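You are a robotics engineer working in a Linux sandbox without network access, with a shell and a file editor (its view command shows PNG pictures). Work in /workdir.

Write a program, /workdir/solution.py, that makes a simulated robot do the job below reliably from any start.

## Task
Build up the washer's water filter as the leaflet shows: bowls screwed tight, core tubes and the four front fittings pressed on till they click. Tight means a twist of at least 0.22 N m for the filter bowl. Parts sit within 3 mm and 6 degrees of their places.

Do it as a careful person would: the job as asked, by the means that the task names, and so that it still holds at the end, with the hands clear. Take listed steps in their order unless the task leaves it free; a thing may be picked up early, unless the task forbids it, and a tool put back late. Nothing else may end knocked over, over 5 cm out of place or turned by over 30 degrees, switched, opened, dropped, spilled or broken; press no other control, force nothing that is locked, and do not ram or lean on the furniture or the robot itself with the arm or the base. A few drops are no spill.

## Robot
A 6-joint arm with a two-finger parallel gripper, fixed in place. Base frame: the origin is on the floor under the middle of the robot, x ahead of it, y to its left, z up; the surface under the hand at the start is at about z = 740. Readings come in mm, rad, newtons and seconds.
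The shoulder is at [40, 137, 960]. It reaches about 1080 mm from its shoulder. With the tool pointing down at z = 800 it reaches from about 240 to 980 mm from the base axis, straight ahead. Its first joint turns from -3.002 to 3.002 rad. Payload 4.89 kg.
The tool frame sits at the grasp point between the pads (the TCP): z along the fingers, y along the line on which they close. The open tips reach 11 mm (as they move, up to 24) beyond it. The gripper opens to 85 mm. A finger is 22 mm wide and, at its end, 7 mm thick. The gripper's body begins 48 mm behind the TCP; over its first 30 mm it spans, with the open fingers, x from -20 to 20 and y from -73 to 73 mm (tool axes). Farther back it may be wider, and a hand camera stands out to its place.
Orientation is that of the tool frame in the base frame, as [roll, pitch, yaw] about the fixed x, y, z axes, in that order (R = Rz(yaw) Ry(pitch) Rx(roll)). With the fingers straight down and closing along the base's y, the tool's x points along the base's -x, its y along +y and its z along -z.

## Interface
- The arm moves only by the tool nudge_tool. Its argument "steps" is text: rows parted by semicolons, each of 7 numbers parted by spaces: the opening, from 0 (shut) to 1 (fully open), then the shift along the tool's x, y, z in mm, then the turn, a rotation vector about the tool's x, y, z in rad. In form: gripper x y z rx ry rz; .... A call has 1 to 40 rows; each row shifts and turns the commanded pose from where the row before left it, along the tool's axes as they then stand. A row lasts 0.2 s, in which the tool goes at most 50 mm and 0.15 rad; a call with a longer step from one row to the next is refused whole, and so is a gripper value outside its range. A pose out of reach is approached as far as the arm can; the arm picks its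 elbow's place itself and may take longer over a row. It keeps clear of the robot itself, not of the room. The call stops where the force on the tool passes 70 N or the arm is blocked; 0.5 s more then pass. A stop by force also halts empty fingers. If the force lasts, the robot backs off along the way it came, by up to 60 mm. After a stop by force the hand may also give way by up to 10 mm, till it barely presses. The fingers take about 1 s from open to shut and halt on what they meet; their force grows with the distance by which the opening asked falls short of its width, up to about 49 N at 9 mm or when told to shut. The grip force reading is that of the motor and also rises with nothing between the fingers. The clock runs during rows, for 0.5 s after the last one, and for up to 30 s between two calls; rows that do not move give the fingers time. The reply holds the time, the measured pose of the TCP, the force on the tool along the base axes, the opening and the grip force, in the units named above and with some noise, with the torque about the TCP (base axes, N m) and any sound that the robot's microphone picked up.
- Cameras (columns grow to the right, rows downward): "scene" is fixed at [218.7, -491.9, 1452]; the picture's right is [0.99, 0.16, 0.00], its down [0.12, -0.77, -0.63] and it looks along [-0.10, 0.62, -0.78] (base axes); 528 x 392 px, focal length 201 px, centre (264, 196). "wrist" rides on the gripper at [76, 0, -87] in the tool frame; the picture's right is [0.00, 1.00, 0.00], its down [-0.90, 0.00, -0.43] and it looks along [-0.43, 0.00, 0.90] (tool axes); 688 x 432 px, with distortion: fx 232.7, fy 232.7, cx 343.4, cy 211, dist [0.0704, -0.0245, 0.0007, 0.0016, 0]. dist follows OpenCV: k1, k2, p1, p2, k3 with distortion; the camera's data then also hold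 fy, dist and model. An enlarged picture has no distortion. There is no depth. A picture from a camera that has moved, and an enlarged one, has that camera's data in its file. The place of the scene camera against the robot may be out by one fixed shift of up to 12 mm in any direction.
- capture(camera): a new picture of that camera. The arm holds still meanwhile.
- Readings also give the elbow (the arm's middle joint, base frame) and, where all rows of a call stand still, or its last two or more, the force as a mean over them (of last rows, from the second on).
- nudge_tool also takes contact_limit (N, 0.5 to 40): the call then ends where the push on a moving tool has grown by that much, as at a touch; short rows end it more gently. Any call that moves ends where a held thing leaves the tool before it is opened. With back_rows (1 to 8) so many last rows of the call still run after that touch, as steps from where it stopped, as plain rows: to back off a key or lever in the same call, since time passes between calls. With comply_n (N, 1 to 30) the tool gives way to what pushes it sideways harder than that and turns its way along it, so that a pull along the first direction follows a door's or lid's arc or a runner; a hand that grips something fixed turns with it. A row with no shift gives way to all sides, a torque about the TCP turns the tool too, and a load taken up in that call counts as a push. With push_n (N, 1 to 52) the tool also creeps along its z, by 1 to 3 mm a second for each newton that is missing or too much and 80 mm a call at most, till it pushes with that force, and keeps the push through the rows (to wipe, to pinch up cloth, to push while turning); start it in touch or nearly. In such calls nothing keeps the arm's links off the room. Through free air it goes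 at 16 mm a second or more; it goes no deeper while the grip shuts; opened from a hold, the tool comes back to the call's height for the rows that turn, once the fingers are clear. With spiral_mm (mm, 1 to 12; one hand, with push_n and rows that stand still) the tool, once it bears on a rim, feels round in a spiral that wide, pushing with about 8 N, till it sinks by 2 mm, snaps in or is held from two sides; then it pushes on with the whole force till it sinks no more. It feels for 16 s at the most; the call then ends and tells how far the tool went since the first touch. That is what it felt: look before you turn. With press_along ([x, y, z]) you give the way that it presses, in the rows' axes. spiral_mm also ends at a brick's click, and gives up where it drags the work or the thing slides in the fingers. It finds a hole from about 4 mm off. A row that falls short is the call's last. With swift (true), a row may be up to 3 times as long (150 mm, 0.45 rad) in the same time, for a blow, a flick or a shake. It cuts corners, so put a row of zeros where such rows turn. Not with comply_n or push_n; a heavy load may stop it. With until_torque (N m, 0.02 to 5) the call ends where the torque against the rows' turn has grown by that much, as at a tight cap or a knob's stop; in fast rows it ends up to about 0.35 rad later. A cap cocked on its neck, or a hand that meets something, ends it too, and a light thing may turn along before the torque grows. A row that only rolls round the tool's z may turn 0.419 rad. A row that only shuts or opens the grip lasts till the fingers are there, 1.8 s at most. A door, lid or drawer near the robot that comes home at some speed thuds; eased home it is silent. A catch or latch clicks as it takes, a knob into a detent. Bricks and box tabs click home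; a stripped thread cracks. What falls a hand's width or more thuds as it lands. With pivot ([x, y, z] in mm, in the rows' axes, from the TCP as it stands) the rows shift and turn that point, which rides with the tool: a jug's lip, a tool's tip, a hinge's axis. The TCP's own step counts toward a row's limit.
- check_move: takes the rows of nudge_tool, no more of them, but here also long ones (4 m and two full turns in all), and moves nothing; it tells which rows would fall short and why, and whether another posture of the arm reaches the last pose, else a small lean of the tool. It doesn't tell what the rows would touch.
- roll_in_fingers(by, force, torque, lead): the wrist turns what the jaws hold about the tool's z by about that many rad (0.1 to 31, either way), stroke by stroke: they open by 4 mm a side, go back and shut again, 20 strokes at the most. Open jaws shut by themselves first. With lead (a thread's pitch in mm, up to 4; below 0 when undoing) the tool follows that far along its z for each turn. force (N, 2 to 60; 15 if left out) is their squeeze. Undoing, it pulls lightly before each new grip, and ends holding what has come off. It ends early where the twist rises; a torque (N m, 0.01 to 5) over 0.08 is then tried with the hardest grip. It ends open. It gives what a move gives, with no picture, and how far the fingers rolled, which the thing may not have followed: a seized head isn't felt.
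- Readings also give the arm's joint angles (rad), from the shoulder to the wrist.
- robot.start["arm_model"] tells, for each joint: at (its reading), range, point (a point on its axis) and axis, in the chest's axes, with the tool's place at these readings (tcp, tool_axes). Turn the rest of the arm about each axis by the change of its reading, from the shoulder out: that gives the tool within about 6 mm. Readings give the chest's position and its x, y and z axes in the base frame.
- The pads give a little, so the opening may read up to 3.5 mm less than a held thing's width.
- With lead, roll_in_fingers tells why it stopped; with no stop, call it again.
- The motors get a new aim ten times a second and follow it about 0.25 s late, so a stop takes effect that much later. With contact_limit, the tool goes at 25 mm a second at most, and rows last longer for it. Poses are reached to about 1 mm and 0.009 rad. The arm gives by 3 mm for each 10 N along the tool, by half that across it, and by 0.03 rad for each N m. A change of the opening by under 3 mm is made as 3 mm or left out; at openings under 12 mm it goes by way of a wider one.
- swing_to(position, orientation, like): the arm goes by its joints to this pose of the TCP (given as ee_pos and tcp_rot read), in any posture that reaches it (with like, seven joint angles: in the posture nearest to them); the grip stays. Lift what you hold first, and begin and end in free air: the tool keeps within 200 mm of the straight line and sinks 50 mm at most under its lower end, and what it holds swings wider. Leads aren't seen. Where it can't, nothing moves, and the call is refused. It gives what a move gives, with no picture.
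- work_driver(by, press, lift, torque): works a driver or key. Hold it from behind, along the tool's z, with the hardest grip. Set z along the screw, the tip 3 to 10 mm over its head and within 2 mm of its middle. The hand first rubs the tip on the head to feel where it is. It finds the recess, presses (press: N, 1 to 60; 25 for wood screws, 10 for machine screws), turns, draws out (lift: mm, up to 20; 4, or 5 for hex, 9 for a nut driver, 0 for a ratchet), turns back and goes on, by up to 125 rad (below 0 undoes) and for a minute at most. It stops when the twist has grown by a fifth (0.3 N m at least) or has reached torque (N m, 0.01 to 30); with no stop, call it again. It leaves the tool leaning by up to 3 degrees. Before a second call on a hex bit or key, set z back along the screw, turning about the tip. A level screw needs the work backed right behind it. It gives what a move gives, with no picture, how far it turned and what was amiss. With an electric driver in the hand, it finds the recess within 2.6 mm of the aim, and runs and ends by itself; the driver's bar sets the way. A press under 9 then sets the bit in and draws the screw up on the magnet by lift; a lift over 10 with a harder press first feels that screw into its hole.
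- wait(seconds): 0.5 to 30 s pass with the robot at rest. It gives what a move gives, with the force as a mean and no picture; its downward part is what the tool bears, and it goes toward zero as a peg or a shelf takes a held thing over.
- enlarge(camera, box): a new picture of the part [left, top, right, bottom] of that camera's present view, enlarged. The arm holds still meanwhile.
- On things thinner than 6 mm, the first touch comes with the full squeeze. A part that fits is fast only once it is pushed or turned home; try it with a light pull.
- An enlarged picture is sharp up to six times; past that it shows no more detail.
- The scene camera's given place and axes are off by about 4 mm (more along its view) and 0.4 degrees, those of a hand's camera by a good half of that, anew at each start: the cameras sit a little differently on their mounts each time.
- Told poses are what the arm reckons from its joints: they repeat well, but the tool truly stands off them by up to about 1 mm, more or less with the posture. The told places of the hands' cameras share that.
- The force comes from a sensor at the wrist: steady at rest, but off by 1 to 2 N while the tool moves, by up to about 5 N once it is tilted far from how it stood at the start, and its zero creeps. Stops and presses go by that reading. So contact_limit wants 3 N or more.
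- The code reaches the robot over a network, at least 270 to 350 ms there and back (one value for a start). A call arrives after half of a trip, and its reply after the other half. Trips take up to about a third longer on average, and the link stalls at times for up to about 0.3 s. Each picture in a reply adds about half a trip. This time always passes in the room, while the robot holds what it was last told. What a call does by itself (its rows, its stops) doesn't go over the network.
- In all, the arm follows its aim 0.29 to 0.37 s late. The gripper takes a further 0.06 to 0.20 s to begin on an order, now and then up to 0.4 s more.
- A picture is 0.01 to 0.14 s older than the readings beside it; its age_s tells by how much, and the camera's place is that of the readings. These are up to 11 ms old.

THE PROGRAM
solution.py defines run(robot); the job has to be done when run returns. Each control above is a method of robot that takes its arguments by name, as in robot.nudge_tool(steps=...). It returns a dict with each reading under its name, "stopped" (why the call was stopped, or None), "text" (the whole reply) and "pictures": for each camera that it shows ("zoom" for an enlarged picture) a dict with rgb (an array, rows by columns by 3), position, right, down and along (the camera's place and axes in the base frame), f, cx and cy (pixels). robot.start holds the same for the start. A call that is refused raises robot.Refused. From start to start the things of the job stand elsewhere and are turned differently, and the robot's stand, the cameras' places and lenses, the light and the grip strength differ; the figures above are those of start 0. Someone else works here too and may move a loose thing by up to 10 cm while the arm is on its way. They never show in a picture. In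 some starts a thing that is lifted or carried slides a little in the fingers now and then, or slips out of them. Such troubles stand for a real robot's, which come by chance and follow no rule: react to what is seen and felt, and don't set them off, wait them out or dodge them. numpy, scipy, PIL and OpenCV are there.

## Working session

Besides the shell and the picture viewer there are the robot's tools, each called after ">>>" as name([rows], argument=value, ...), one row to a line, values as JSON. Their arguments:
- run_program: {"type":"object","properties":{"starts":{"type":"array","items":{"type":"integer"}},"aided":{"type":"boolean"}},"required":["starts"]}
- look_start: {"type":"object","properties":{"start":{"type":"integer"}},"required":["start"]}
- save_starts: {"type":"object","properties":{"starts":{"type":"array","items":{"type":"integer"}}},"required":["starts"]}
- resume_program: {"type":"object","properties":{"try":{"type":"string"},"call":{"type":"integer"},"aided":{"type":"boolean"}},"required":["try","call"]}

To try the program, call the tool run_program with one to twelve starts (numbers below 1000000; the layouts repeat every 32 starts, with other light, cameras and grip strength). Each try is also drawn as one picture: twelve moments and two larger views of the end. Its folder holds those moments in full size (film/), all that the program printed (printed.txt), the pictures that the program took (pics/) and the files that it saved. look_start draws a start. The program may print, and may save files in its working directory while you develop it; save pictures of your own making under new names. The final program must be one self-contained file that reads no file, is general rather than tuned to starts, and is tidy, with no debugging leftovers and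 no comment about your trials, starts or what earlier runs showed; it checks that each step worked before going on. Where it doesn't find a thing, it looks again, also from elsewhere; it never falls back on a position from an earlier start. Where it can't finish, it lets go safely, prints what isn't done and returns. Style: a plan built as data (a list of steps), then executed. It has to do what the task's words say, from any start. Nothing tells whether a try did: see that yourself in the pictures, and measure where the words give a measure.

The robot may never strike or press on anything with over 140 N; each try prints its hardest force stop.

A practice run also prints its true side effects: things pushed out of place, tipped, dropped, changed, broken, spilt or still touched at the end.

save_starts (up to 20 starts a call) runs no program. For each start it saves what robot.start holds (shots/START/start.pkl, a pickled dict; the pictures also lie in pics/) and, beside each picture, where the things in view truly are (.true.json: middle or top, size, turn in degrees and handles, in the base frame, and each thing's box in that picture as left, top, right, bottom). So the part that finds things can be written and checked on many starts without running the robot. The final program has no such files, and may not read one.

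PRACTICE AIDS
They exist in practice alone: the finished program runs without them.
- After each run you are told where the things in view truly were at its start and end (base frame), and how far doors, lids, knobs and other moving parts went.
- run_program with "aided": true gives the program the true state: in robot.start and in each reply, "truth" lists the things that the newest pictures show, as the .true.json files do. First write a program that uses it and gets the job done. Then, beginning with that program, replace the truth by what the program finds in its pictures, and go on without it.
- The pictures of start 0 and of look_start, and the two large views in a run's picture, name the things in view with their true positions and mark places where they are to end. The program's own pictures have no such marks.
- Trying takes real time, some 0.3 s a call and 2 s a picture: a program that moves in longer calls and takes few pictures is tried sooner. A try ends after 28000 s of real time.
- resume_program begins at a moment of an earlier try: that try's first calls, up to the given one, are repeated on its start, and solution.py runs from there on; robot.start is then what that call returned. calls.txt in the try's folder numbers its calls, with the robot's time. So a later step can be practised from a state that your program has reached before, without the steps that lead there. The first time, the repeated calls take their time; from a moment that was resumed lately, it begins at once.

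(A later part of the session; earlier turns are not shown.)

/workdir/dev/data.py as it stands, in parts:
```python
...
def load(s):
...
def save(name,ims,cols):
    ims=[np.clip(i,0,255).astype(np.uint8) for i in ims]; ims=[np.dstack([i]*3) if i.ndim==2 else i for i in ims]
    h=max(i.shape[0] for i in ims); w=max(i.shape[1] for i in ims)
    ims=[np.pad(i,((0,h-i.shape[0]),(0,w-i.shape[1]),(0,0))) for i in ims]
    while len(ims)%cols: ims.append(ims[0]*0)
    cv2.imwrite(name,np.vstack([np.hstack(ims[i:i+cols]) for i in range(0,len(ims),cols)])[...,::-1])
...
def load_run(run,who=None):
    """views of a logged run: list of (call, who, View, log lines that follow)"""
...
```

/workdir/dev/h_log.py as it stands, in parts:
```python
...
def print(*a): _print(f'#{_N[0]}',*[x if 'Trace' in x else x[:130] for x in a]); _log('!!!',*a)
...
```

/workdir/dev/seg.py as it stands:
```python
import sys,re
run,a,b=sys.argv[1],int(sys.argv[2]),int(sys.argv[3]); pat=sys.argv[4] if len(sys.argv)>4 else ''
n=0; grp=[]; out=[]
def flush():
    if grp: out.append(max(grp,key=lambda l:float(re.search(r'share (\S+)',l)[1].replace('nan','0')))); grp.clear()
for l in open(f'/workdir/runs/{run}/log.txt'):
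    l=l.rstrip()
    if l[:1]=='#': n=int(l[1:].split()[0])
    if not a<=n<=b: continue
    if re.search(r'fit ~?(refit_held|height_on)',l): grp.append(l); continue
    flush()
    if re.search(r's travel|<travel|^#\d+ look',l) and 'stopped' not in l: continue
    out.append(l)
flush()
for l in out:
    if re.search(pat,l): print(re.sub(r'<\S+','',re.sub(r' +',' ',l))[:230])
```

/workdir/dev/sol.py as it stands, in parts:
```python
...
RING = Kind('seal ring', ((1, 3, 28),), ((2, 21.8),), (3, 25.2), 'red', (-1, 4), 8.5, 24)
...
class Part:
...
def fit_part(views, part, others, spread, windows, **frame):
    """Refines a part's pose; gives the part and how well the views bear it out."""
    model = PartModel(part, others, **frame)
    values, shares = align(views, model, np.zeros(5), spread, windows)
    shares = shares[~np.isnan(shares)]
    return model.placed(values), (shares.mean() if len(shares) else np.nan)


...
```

```bash
cd /workdir && cat > /tmp/t9.py <<'E'
import sys; sys.path.insert(0,'/workdir/dev')
from data import *
import re
ims=[]
for s in (0,1,4,5,19,21):
    for n,w,v,rest in load_run(f'025_start{s}',lambda n,w,r:w=='refit_held' and r and 'seal ring' in r[0]):
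        g=rest[0]; foot=np.array(re.search(r'\[(.*?)\]',g)[1].split(),float)-np.array(re.search(r'moved \[(.*?)\]',g)[1].split(),float)
        p=Part(RING,foot); out=[]
        for spread in ((.15,.3,3,.003,.003),(2,1,3,.003,.003),(2,1,3,.05,.05)):
            q,sh=fit_part([v],p,(),spread,(3,2,1.5,1,.7),frame=v.tool)
            out.append(f'{(q.foot-foot)@v.tool} {np.degrees(q.lean):.1f} {sh:.2f}')
        print(s,n,(foot-v.tcp)@v.tool,' | '.join(out))
E
python /tmp/t9.py
```

```text
0 66 [ -0.77 -24.1   23.46] [ 0.06 -0.14  2.07] 0.0 0.63 | [ 1.27  0.13 -0.26] 0.0 0.84 | [1.26 0.08 0.01] 0.7 0.84
0 198 [ -1.75 -24.06  23.34] [ 0.03 -0.02  3.39] 0.0 0.51 | [ 2.05  0.28 -0.44] 0.0 0.80 | [1.88 0.09 0.23] 1.0 0.79
0 258 [  1.38 -24.1   23.67] [-0.04  0.21 -0.88] 0.0 0.57 | [-1.25  0.22 -0.75] 0.0 0.82 | [-1.14  0.24 -0.65] 1.3 0.83
0 284 [ -0.74 -24.07  23.59] [ 0.03 -0.03  2.72] 0.0 0.48 | [ 1.6  -0.03 -0.02] 0.0 0.80 | [ 1.67 -0.   -0.07] 0.5 0.80
1 70 [ -0.29 -23.92  23.25] [ 0.06 -0.23  0.79] 0.0 0.77 | [ 0.87  0.22 -0.65] 0.0 0.83 | [ 0.81  0.17 -0.49] 0.3 0.83
1 99 [ -1.02 -23.94  23.06] [ 0.02 -0.04  0.41] 0.0 0.77 | [ 0.65  0.38 -0.8 ] 0.0 0.82 | [ 0.56  0.3  -0.51] 0.5 0.81
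1 126 [  2.09 -23.94  22.6 ] [-0.03 -0.03 -3.32] 0.0 0.34 | [-2.51  0.3  -1.32] 0.0 0.82 | [-2.44  0.32 -1.35] 0.5 0.82
1 184 [ -1.22 -23.91  25.84] [ 0.04 -0.18  0.64] 0.0 0.78 | [ 0.45  0.01 -0.06] 0.0 0.80 | [ 0.45 -0.03  0.15] 0.5 0.79
4 64 [ -0.18 -24.06  24.17] [-0.   0.  -0.1] 0.0 0.81 | [ 0.13  0.11 -0.32] 0.0 0.81 | [ 0.16  0.09 -0.17] 0.7 0.81
4 92 [ -0.96 -24.06  22.57] [ 0.06 -0.25  1.52] 0.0 0.64 | [ 1.27  0.14 -0.51] 0.0 0.77 | [ 1.24  0.1  -0.28] 0.5 0.78
4 122 [  1.16 -24.06  22.68] [-0.05  0.25 -1.26] 0.0 0.59 | [-1.1   0.3  -1.08] 0.0 0.77 | [-1.01  0.29 -1.  ] 0.8 0.76
5 64 [ -1.49 -23.96  23.03] [ 0.03 -0.03  3.99] 0.0 0.57 | [ 1.98  0.61 -0.77] 0.0 0.82 | [1.56 0.3  0.15] 1.7 0.82
5 93 [ -1.09 -23.99  22.67] [ 0.04 -0.09  1.67] 0.0 0.74 | [ 1.09  0.59 -0.38] 0.0 0.81 | [0.79 0.38 0.26] 1.2 0.83
5 122 [  0.79 -23.98  23.05] [-0.06  0.34 -0.49] 0.0 0.77 | [-0.33  0.62 -0.91] 0.0 0.82 | [-0.45  0.52 -0.51] 0.9 0.83
19 65 [ -0.02 -24.01  22.63] [ 0.03 -0.03  0.88] 0.0 0.76 | [ 0.7   0.33 -0.26] 0.0 0.83 | [ 0.6   0.3  -0.18] 0.6 0.84
19 94 [ -0.26 -24.01  21.46] [ 0.06 -0.14  1.16] 0.0 0.68 | [ 1.06  0.37 -0.57] 0.0 0.81 | [ 1.01  0.36 -0.53] 0.5 0.81
19 123 [  0.44 -23.99  22.7 ] [-0.01  0.16  0.23] 0.0 0.82 | [ 0.09  0.3  -0.08] 0.0 0.83 | [0.05 0.28 0.02] 0.2 0.84
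21 63 [ -0.05 -23.98  23.72] [0.01 0.11 0.54] 0.0 0.80 | [ 0.58  0.59 -0.64] 0.0 0.82 | [ 0.43  0.52 -0.49] 1.0 0.83
21 91 [  0.13 -23.98  22.42] [-0.04  0.31  0.42] 0.0 0.78 | [ 0.19  0.73 -0.44] 0.0 0.81 | [0.04 0.59 0.03] 0.8 0.82
21 121 [ -0.22 -23.99  21.85] [0.01 0.02 0.75] 0.0 0.75 | [ 0.8   0.58 -0.54] 0.0 0.81 | [ 0.64  0.48 -0.18] 1.2 0.81
```

```bash
cd /workdir && grep -h "slipped\|left the tool" runs/025*/log.txt | cut -c1-150; python - <<'E'
import sys; sys.path.insert(0,'/workdir/dev')
from data import *
D=load_run('025_start21',lambda n,w,r:w=='take' and r and any(k in r[0] for k in ('cap','outlet')))
print([(n,r[0][:50]) for n,w,v,r in D])
save('/tmp/m.png',[D[i][2].raw for i in (0,3,6,9)],2)
E
```

```text
#90 189s press_from_above<fasten_again<carry_out [540.4, 238.6, 810.6] F [0.1, 0.2, -0.9] o 46.8 stopped in row 4: the held thing left the tool; the c
!!! seal ring at -85 mm along the head: the part slipped out of the fingers
#135 285s press_from_above<fasten_again<carry_out [539.0, 238.9, 810.8] F [0.1, 0.0, -1.0] o 44.5 stopped in row 4: the held thing left the tool; the 
!!! seal ring at -85 mm along the head: the part slipped out of the fingers
#187 398s lower<bring<mount [681.3, 394.7, 810.8] F [-0.2, 0.0, 0.3] o 0.0 stopped in row 7: the held thing left the tool; the commanded pose is now t
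!!! seal ring at +85 mm along the head: the part slipped out of the fingers
[(298, '     fit refit_loose cartridge cap [526.87 498.95 '), (300, '     fit refit_loose cartridge cap [526.72 498.66 '), (303, '     fit refit_loose cartridge cap [526.98 498.53 '), (322, '     fit refit_loose cartridge cap [466.76 558.91 '), (324, '     fit refit_loose cartridge cap [466.61 558.92 '), (327, '     fit refit_loose cartridge cap [466.92 558.89 '), (346, '     fit refit_loose cartridge cap [406.76 618.81 '), (348, '     fit refit_loose cartridge cap [406.86 618.89 '), (351, '     fit refit_loose cartridge cap [406.52 618.9  '), (564, '     fit refit_loose outlet hose tail [916.15  46.'), (566, '     fit refit_loose outlet hose tail [915.92  46.'), (569, '     fit refit_loose outlet hose tail [915.88  46.')]
```

View /tmp/m.png

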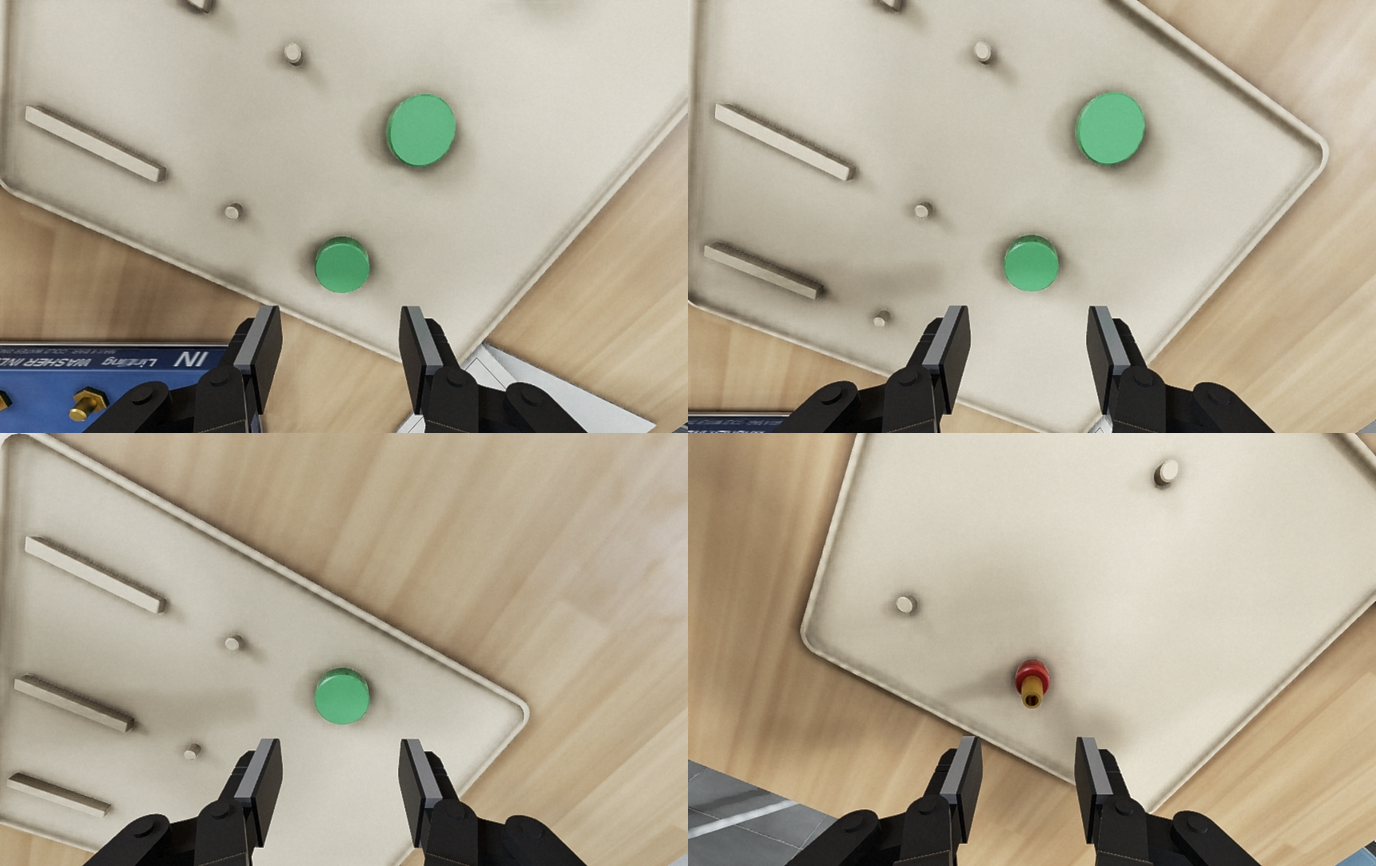

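```bash
cd /workdir && cat > dev/stats.py <<'E'
import sys,re,glob,collections,numpy as np
W=collections.defaultdict(list); H=collections.defaultdict(list); SH=collections.defaultdict(list); HS=collections.defaultdict(list); LS=collections.defaultdict(list); T=collections.defaultdict(list)
def best(g): return max(g,key=lambda l:float(re.search(r'share (\S+)',l)[1].replace('nan','0')))
for f in sorted(sum((glob.glob(f'/workdir/runs/{p}_*/log.txt') for p in sys.argv[1:]),[])):
    L=open(f).read().split('\n'); kind=None; g=[]
    for l in L:
        if g and 'fit ' not in l:
            b=best(g); sh=float(re.search(r'share (\S+)',b)[1]); z=float(re.search(r'\[(.*?)\]',b)[1].split()[2])
            if 'height_on' in b: H[kind].append(z); SH[kind].append(sh)
            else: HS[kind].append(sh)
            g=[]
        if l.startswith('====='): kind=l[6:].split(' at ')[0]
        if 'grip<take' in l: W[kind].append(float(re.search(r' o (\S+)',l)[1]))
        if re.search('fit ~?(height_on|refit_held)',l): g.append(l)
        if 'fit refit_loose' in l: LS[kind].append(float(re.search(r'share (\S+)',l)[1]))
        if 'done True true-est' in l: T[kind].append(float(re.search(r'\[(.*?)\]',l)[1].split()[2]))
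q=lambda a:' '.join(f'{x:.2f}' if x<2 else f'{x:.1f}' for x in np.nanpercentile(a,[0,10,50,100])) if len(a) else ''
for k in W: print(f'{k[:12]:12} n{len(W[k])} W {q(W[k])} | H {q(H[k])} true {np.mean(T[k]) if T[k] else 0:.1f} | onhead {q(SH[k])} | held {q(HS[k])} | loose {q(LS[k])}')
E
python dev/stats.py 025; python dev/seg.py 025_start21 370 410 | cut -c1-260
```

```text
seal ring    n20 W 8.0 8.0 8.3 8.6 | H 768.2 768.4 771.7 786.6 true 0.0 | onhead 0.40 0.52 0.56 0.81 | held 0.36 0.53 0.76 0.85 | loose 0.64 0.82 0.90 0.95
core tube    n12 W 14.7 14.7 14.7 14.8 | H 769.0 770.0 770.2 770.7 true 0.0 | onhead 0.79 0.81 0.86 0.90 | held 0.76 0.76 0.86 0.93 | loose 0.42 0.51 0.80 0.92
sediment car n4 W 33.5 33.6 34.2 34.5 | H 769.8 769.9 770.4 770.9 true 0.0 | onhead 0.75 0.75 0.77 0.78 | held 0.66 0.68 0.73 0.75 | loose 0.67 0.70 0.77 0.83
carbon cartr n4 W 33.5 33.6 34.2 34.5 | H 769.2 769.4 770.2 770.4 true 0.0 | onhead 0.61 0.61 0.62 0.68 | held 0.66 0.69 0.75 0.79 | loose 0.73 0.79 0.82 0.86
resin cartri n4 W 33.5 33.8 34.5 34.5 | H 769.4 769.7 770.3 770.5 true 0.0 | onhead 0.63 0.64 0.69 0.75 | held 0.65 0.66 0.69 0.73 | loose 0.71 0.75 0.80 0.85
cartridge ca n9 W 32.4 32.4 32.8 32.9 | H 839.4 839.5 840.0 840.9 true 0.0 | onhead 0.73 0.74 0.79 0.89 | held 0.70 0.71 0.76 0.82 | loose 0.18 0.72 0.80 0.90
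filter bowl  n16 W 49.9 50.1 50.7 51.3 | H 774.1 774.3 774.8 775.2 true 0.0 | onhead 0.63 0.63 0.69 0.78 | held 0.64 0.65 0.67 0.76 | loose 0.46 0.58 0.68 0.78
pressure gau n3 W 40.0 40.1 40.6 40.8 | H 773.9 774.0 774.2 774.3 true 0.0 | onhead 0.72 0.74 0.80 0.83 | held 0.77 0.78 0.81 0.86 | loose 0.47 0.52 0.79 0.86
shut-off whe n3 W 37.1 37.2 37.4 38.0 | H 773.9 773.9 774.0 774.3 true 0.0 | onhead 0.58 0.61 0.71 0.74 | held 0.72 0.73 0.75 0.76 | loose 0.63 0.67 0.71 0.74
inlet hose t n3 W 22.2 22.3 22.7 22.8 | H 774.2 774.4 774.9 775.0 true 0.0 | onhead 0.55 0.59 0.77 0.77 | held 0.57 0.58 0.64 0.78 | loose 0.58 0.61 0.77 0.83
outlet hose  n4 W 22.2 22.3 22.8 22.8 | H 774.3 774.3 774.4 774.8 true 0.0 | onhead 0.73 0.74 0.78 0.80 | held 0.56 0.60 0.75 0.81 | loose 0.54 0.59 0.76 0.82
 fit refit_loose filter bowl [880.28 229.85 745. ] moved [-0.02 0.25 -0. ] lean 0.0 share 0.65 col 0.47 true-est [-0.28 0.15 0. ] tilt 0
#371 645s take [879.1, 228.9, 872.5] F [-0.1, 0.2, 0.7] o 68.8
 fit refit_loose filter bowl [880.42 230.2 744.98] moved [ 0.14 0.35 -0.01] lean 0.0 share 0.69 col 0.45 true-est [-0.42 -0.2 0.02] tilt 0
#373 647s take [879.0, 228.9, 872.6] F [-0.1, 0.0, 0.5] o 68.8
#374 650s lower [879.5, 228.6, 833.3] F [0.0, -0.1, 0.8] o 68.8
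 fit refit_loose filter bowl [880.8 229.97 744.99] moved [ 0.38 -0.23 0.01] lean 0.0 share 0.68 col 0.44 true-est [-0.8 0.03 0.01] tilt 0
#376 653s grip [879.5, 228.7, 833.6] F [0.2, 0.5, 3.5] o 50.9
#377 655s take [879.2, 228.5, 857.7] F [-0.4, -0.2, -0.3] o 50.9
 fit ~refit_held filter bowl [647.1 334.58 884.86] moved [-0.01 0.28 -0.23] lean 0.2 share 0.68 col 0.49 true-est [-0.1 0.42 0.14] tilt 1
 head [595.57 261.38] 252.80 [] [0.91]
#381 662s line_up [647.4, 333.8, 946.6] F [-0.1, -0.2, -0.2] o 50.9
#382 663s line_up [646.2, 334.7, 947.6] F [0.1, -0.1, -0.3] o 50.9
#383 666s lower [646.6, 334.8, 938.5] F [-0.2, -0.2, -0.1] o 50.9
#384 670s lower [646.7, 335.3, 877.6] F [0.4, 0.0, -0.1] o 50.9
#385 672s lower [647.0, 335.3, 871.8] F [0.5, 0.0, -1.8] o 50.9 stopped in row 7: TOUCH
#386 673s grip [646.0, 334.4, 871.9] F [0.1, -0.1, 0.5] o 58.9
#387 744s roll [647.5, 335.3, 865.6] F [0.0, 0.3, 0.7] o 74.9 fingers rolled: 17.802 | strokes: 7
#388 770s roll [647.1, 335.2, 865.8] F [-0.1, 0.0, 0.2] o 75.5 fingers rolled: 1.169 | strokes: 3 | stopped: the twist at the wrist rose to the torque asked for
#389 772s mount [646.9, 335.3, 903.3] F [-0.2, 0.0, 0.1] o 75.5
 head [595.18 261.65] 253.12 [] [0.89]
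 fit ~height_on_head filter bowl [646.7 334.95 775.08] moved [0.04 0.09 1.08] lean 0.0 share 0.70 col 0.63 true-est [ 0.3 0.05 -1.08] tilt 0
 done True true-est [0.34 0.14 0. ] tilt 0
===== filter bowl at +0 mm along the head call 392
 fit refit_loose filter bowl [940.58 169.9 745. ] moved [0.2 0.49 0. ] lean 0.0 share 0.62 col 0.52 true-est [-0.58 0.1 -0. ] tilt 0
#395 782s take [939.2, 171.5, 875.3] F [-0.1, 1.7, 0.4] o 68.8
 fit refit_loose filter bowl [940.47 169.74 745.01] moved [-0.11 -0.16 0. ] lean 0.0 share 0.68 col 0.57 true-est [-0.47 0.26 -0.01] tilt 0
#397 784s take [939.2, 171.5, 875.4] F [-0.2, 1.8, 0.9] o 68.8
#398 787s lower [939.6, 171.6, 835.6] F [-0.2, 1.6, 1.0] o 68.8
 fit refit_loose filter bowl [940.85 169.88 745.03] moved [0.38 0.14 0.02] lean 0.0 share 0.63 col 0.55 true-est [-0.85 0.12 -0.03] tilt 0
#400 790s grip [939.3, 171.4, 836.5] F [-0.1, 1.5, 1.0] o 50.9
#401 792s take [939.4, 171.4, 861.3] F [0.0, 1.3, -0.2] o 50.9
#403 800s lower [792.0, 305.1, 831.4] F [-0.3, 1.4, 1.2] o 50.9 stopped in row 20: TOUCH
#404 802s grip [792.0, 305.1, 831.4] F [0.0, 1.4, 1.2] o 68.8
#405 804s put_down [791.6, 305.2, 870.4] F [0.0, 1.3, 0.5] o 68.8
 fit refit_loose filter bowl [793.46 304.23 740.01] moved [-0.54 -0.69 0.01] lean 0.0 share 0.68 col 0.23 true-est [-0.46 -0.23 -0.01] tilt 0
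#408 810s take [793.8, 305.1, 868.1] F [0.1, 0.3, 0.8] o 68.8
 fit refit_loose filter bowl [793.84 304.02 740.02] moved [ 0.38 -0.22 0.01] lean 0.0 share 0.74 col 0.35 true-est [-0.84 -0.02 -0.02] tilt 0
#410 811s take [793.9, 304.4, 868.2] F [0.0, 0.2, 0.7] o 68.8
```

```bash
cd /workdir && python - <<'E'
import json,glob,numpy as np
for s in range(32):
    T={}
    for f in sorted(glob.glob(f'shots/{s}/pics/*.true.json')):
        for t in json.load(open(f))['things']: T.setdefault(t['name'],t)
    if s==0: print(list(T), T['filter leaflet'], T['bowl tray'], T['cartridge tray'])
    h=T['filter head']; l=T.get('filter leaflet')
    print(s,h['centre'][:2],h['yaw'],l and (l['centre'],l['size'],l['yaw'],l['tilt'],l['foot_top_z'], round(float(np.hypot(l['centre'][0]-60,l['centre'][1])))))
E
```

```text
Traceback (most recent call last):
  File "<stdin>", line 6, in <module>
KeyError: 'filter leaflet'
```

View /workdir/runs/025_start21/film.png

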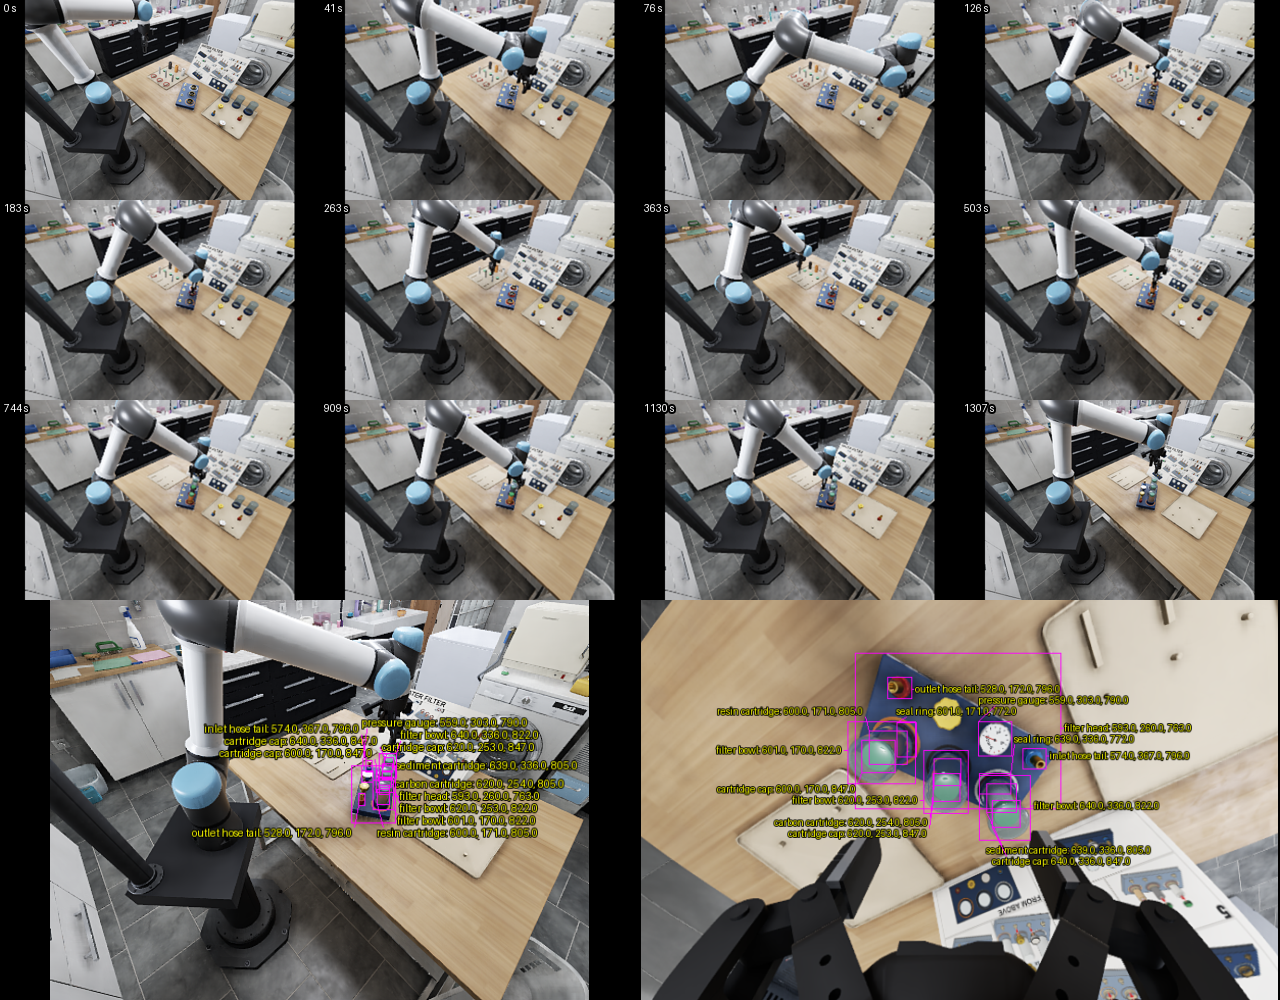

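```bash
cd /workdir && python - <<'E'
import json,glob,numpy as np,pickle,sys
sys.path.insert(0,'dev')
for s in [0,1,2,4,5,11,13,15,19,21,24,28]:
    S,D,T=pickle.load(open(f'/workdir/runs/022_start{s}/data.pkl','rb'))
    U={t['name']:t for t in T}
    l=U.get('filter leaflet'); h=U['filter head']
    if s==0: print(l,U['bowl tray'],U['cartridge tray'],list(U))
    print(s,h['centre'][:2],h['yaw'],l and (l['centre'],l['yaw'],round(float(np.hypot(l['centre'][0]-60,l['centre'][1])))),U['bowl tray']['centre'],U['cartridge tray']['centre'])
for s in range(32):
    T={}
    for f in sorted(glob.glob(f'shots/{s}/pics/*.true.json')):
        for t in json.load(open(f))['things']: T.setdefault(t['name'],t)
    print(s,T['filter head']['centre'][:2],T.get('cartridge tray',{}).get('centre'),T.get('cartridge tray',{}).get('yaw'),end=' | ')
E
```

```text
Traceback (most recent call last):
  File "<stdin>", line 7, in <module>
KeyError: 'bowl tray'
```

```bash
cd /workdir && python - <<'E'
import json,glob,numpy as np,pickle,sys
d=json.load(open('shots/0/pics/000_scene.true.json')); print(d.keys()); print([t['name'] for t in d['things']])
for k in d:
    if k!='things': print(k,str(d[k])[:600])
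S,D,T=pickle.load(open(f'/workdir/runs/022_start0/data.pkl','rb')); print({t['name'] for t in T})
for s in range(32):
    T={}
    for f in sorted(glob.glob(f'shots/{s}/pics/*.true.json')):
        for t in json.load(open(f))['things']: T.setdefault(t['name'],t)
    print(s,T['filter head']['centre'][:2],T.get('resin cartridge',{}).get('centre'),end=' | ')
E
ls runs/025_start19 runs/026_start19
```

```text
dict_keys(['time_s', 'things'])
['filter head', 'seal ring', 'sediment cartridge', 'cartridge cap', 'seal ring', 'carbon cartridge', 'cartridge cap', 'seal ring', 'resin cartridge', 'cartridge cap', 'core tube', 'filter bowl', 'core tube', 'filter bowl', 'core tube', 'filter bowl']
time_s 0.0
{'seal ring', 'carbon cartridge', 'resin cartridge', 'cartridge cap', 'sediment cartridge', 'filter head', 'filter bowl', 'core tube'}
0 [626.0, 263.0] [555.0, 576.0, 780.0] | 1 [683.0, 328.0] [590.0, 682.0, 780.0] | 2 [668.0, 180.0] [590.0, 541.0, 780.0] | 3 [758.0, 188.0] [626.0, 506.0, 780.0] | 4 [711.0, 161.0] [626.0, 506.0, 780.0] | 5 [722.0, 377.0] [590.0, 682.0, 780.0] | 6 [639.0, 284.0] [555.0, 647.0, 780.0] | 7 [673.0, 318.0] [590.0, 682.0, 780.0] | 8 [698.0, 311.0] [590.0, 682.0, 780.0] | 9 [740.0, 331.0] [626.0, 647.0, 780.0] | 10 [700.0, 304.0] [626.0, 576.0, 780.0] | 11 [667.0, 343.0] [590.0, 682.0, 780.0] | 12 [717.0, 176.0] [626.0, 506.0, 780.0] | 13 [739.0, 330.0] [626.0, 647.0, 780.0] | 14 [594.0, 365.0] [520.0, 682.0, 780.0] | 15 [678.0, 332.0] [590.0, 612.0, 780.0] | 16 [733.0, 177.0] [590.0, 541.0, 780.0] | 17 [698.0, 286.0] [590.0, 612.0, 780.0] | 18 [628.0, 359.0] [555.0, 718.0, 780.0] | 19 [707.0, 215.0] [626.0, 576.0, 780.0] | 20 [588.0, 329.0] [484.0, 647.0, 780.0] | 21 [596.0, 262.0] [520.0, 612.0, 780.0] | 22 [732.0, 339.0] [590.0, 612.0, 780.0] | 23 [647.0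, 359.0] [555.0, 647.0, 780.0] | 24 [646.0, 235.0] [555.0, 576.0, 780.0] | 25 [643.0, 372.0] [555.0, 718.0, 780.0] | 26 [692.0, 364.0] [590.0, 682.0, 780.0] | 27 [624.0, 342.0] [520.0, 682.0, 780.0] | 28 [724.0, 261.0] [626.0, 647.0, 780.0] | 29 [693.0, 302.0] [555.0, 647.0, 780.0] | 30 [764.0, 243.0] [626.0, 577.0, 780.0] | 31 [634.0, 366.0] [520.0, 682.0, 780.0] | runs/025_start19:
calls.txt
film
film.png
log.txt
pics
printed.txt
solution.py
views.pkl

runs/026_start19:
calls.txt
film
film.png
log.txt
pics
printed.txt
solution.py
states.pkl
```

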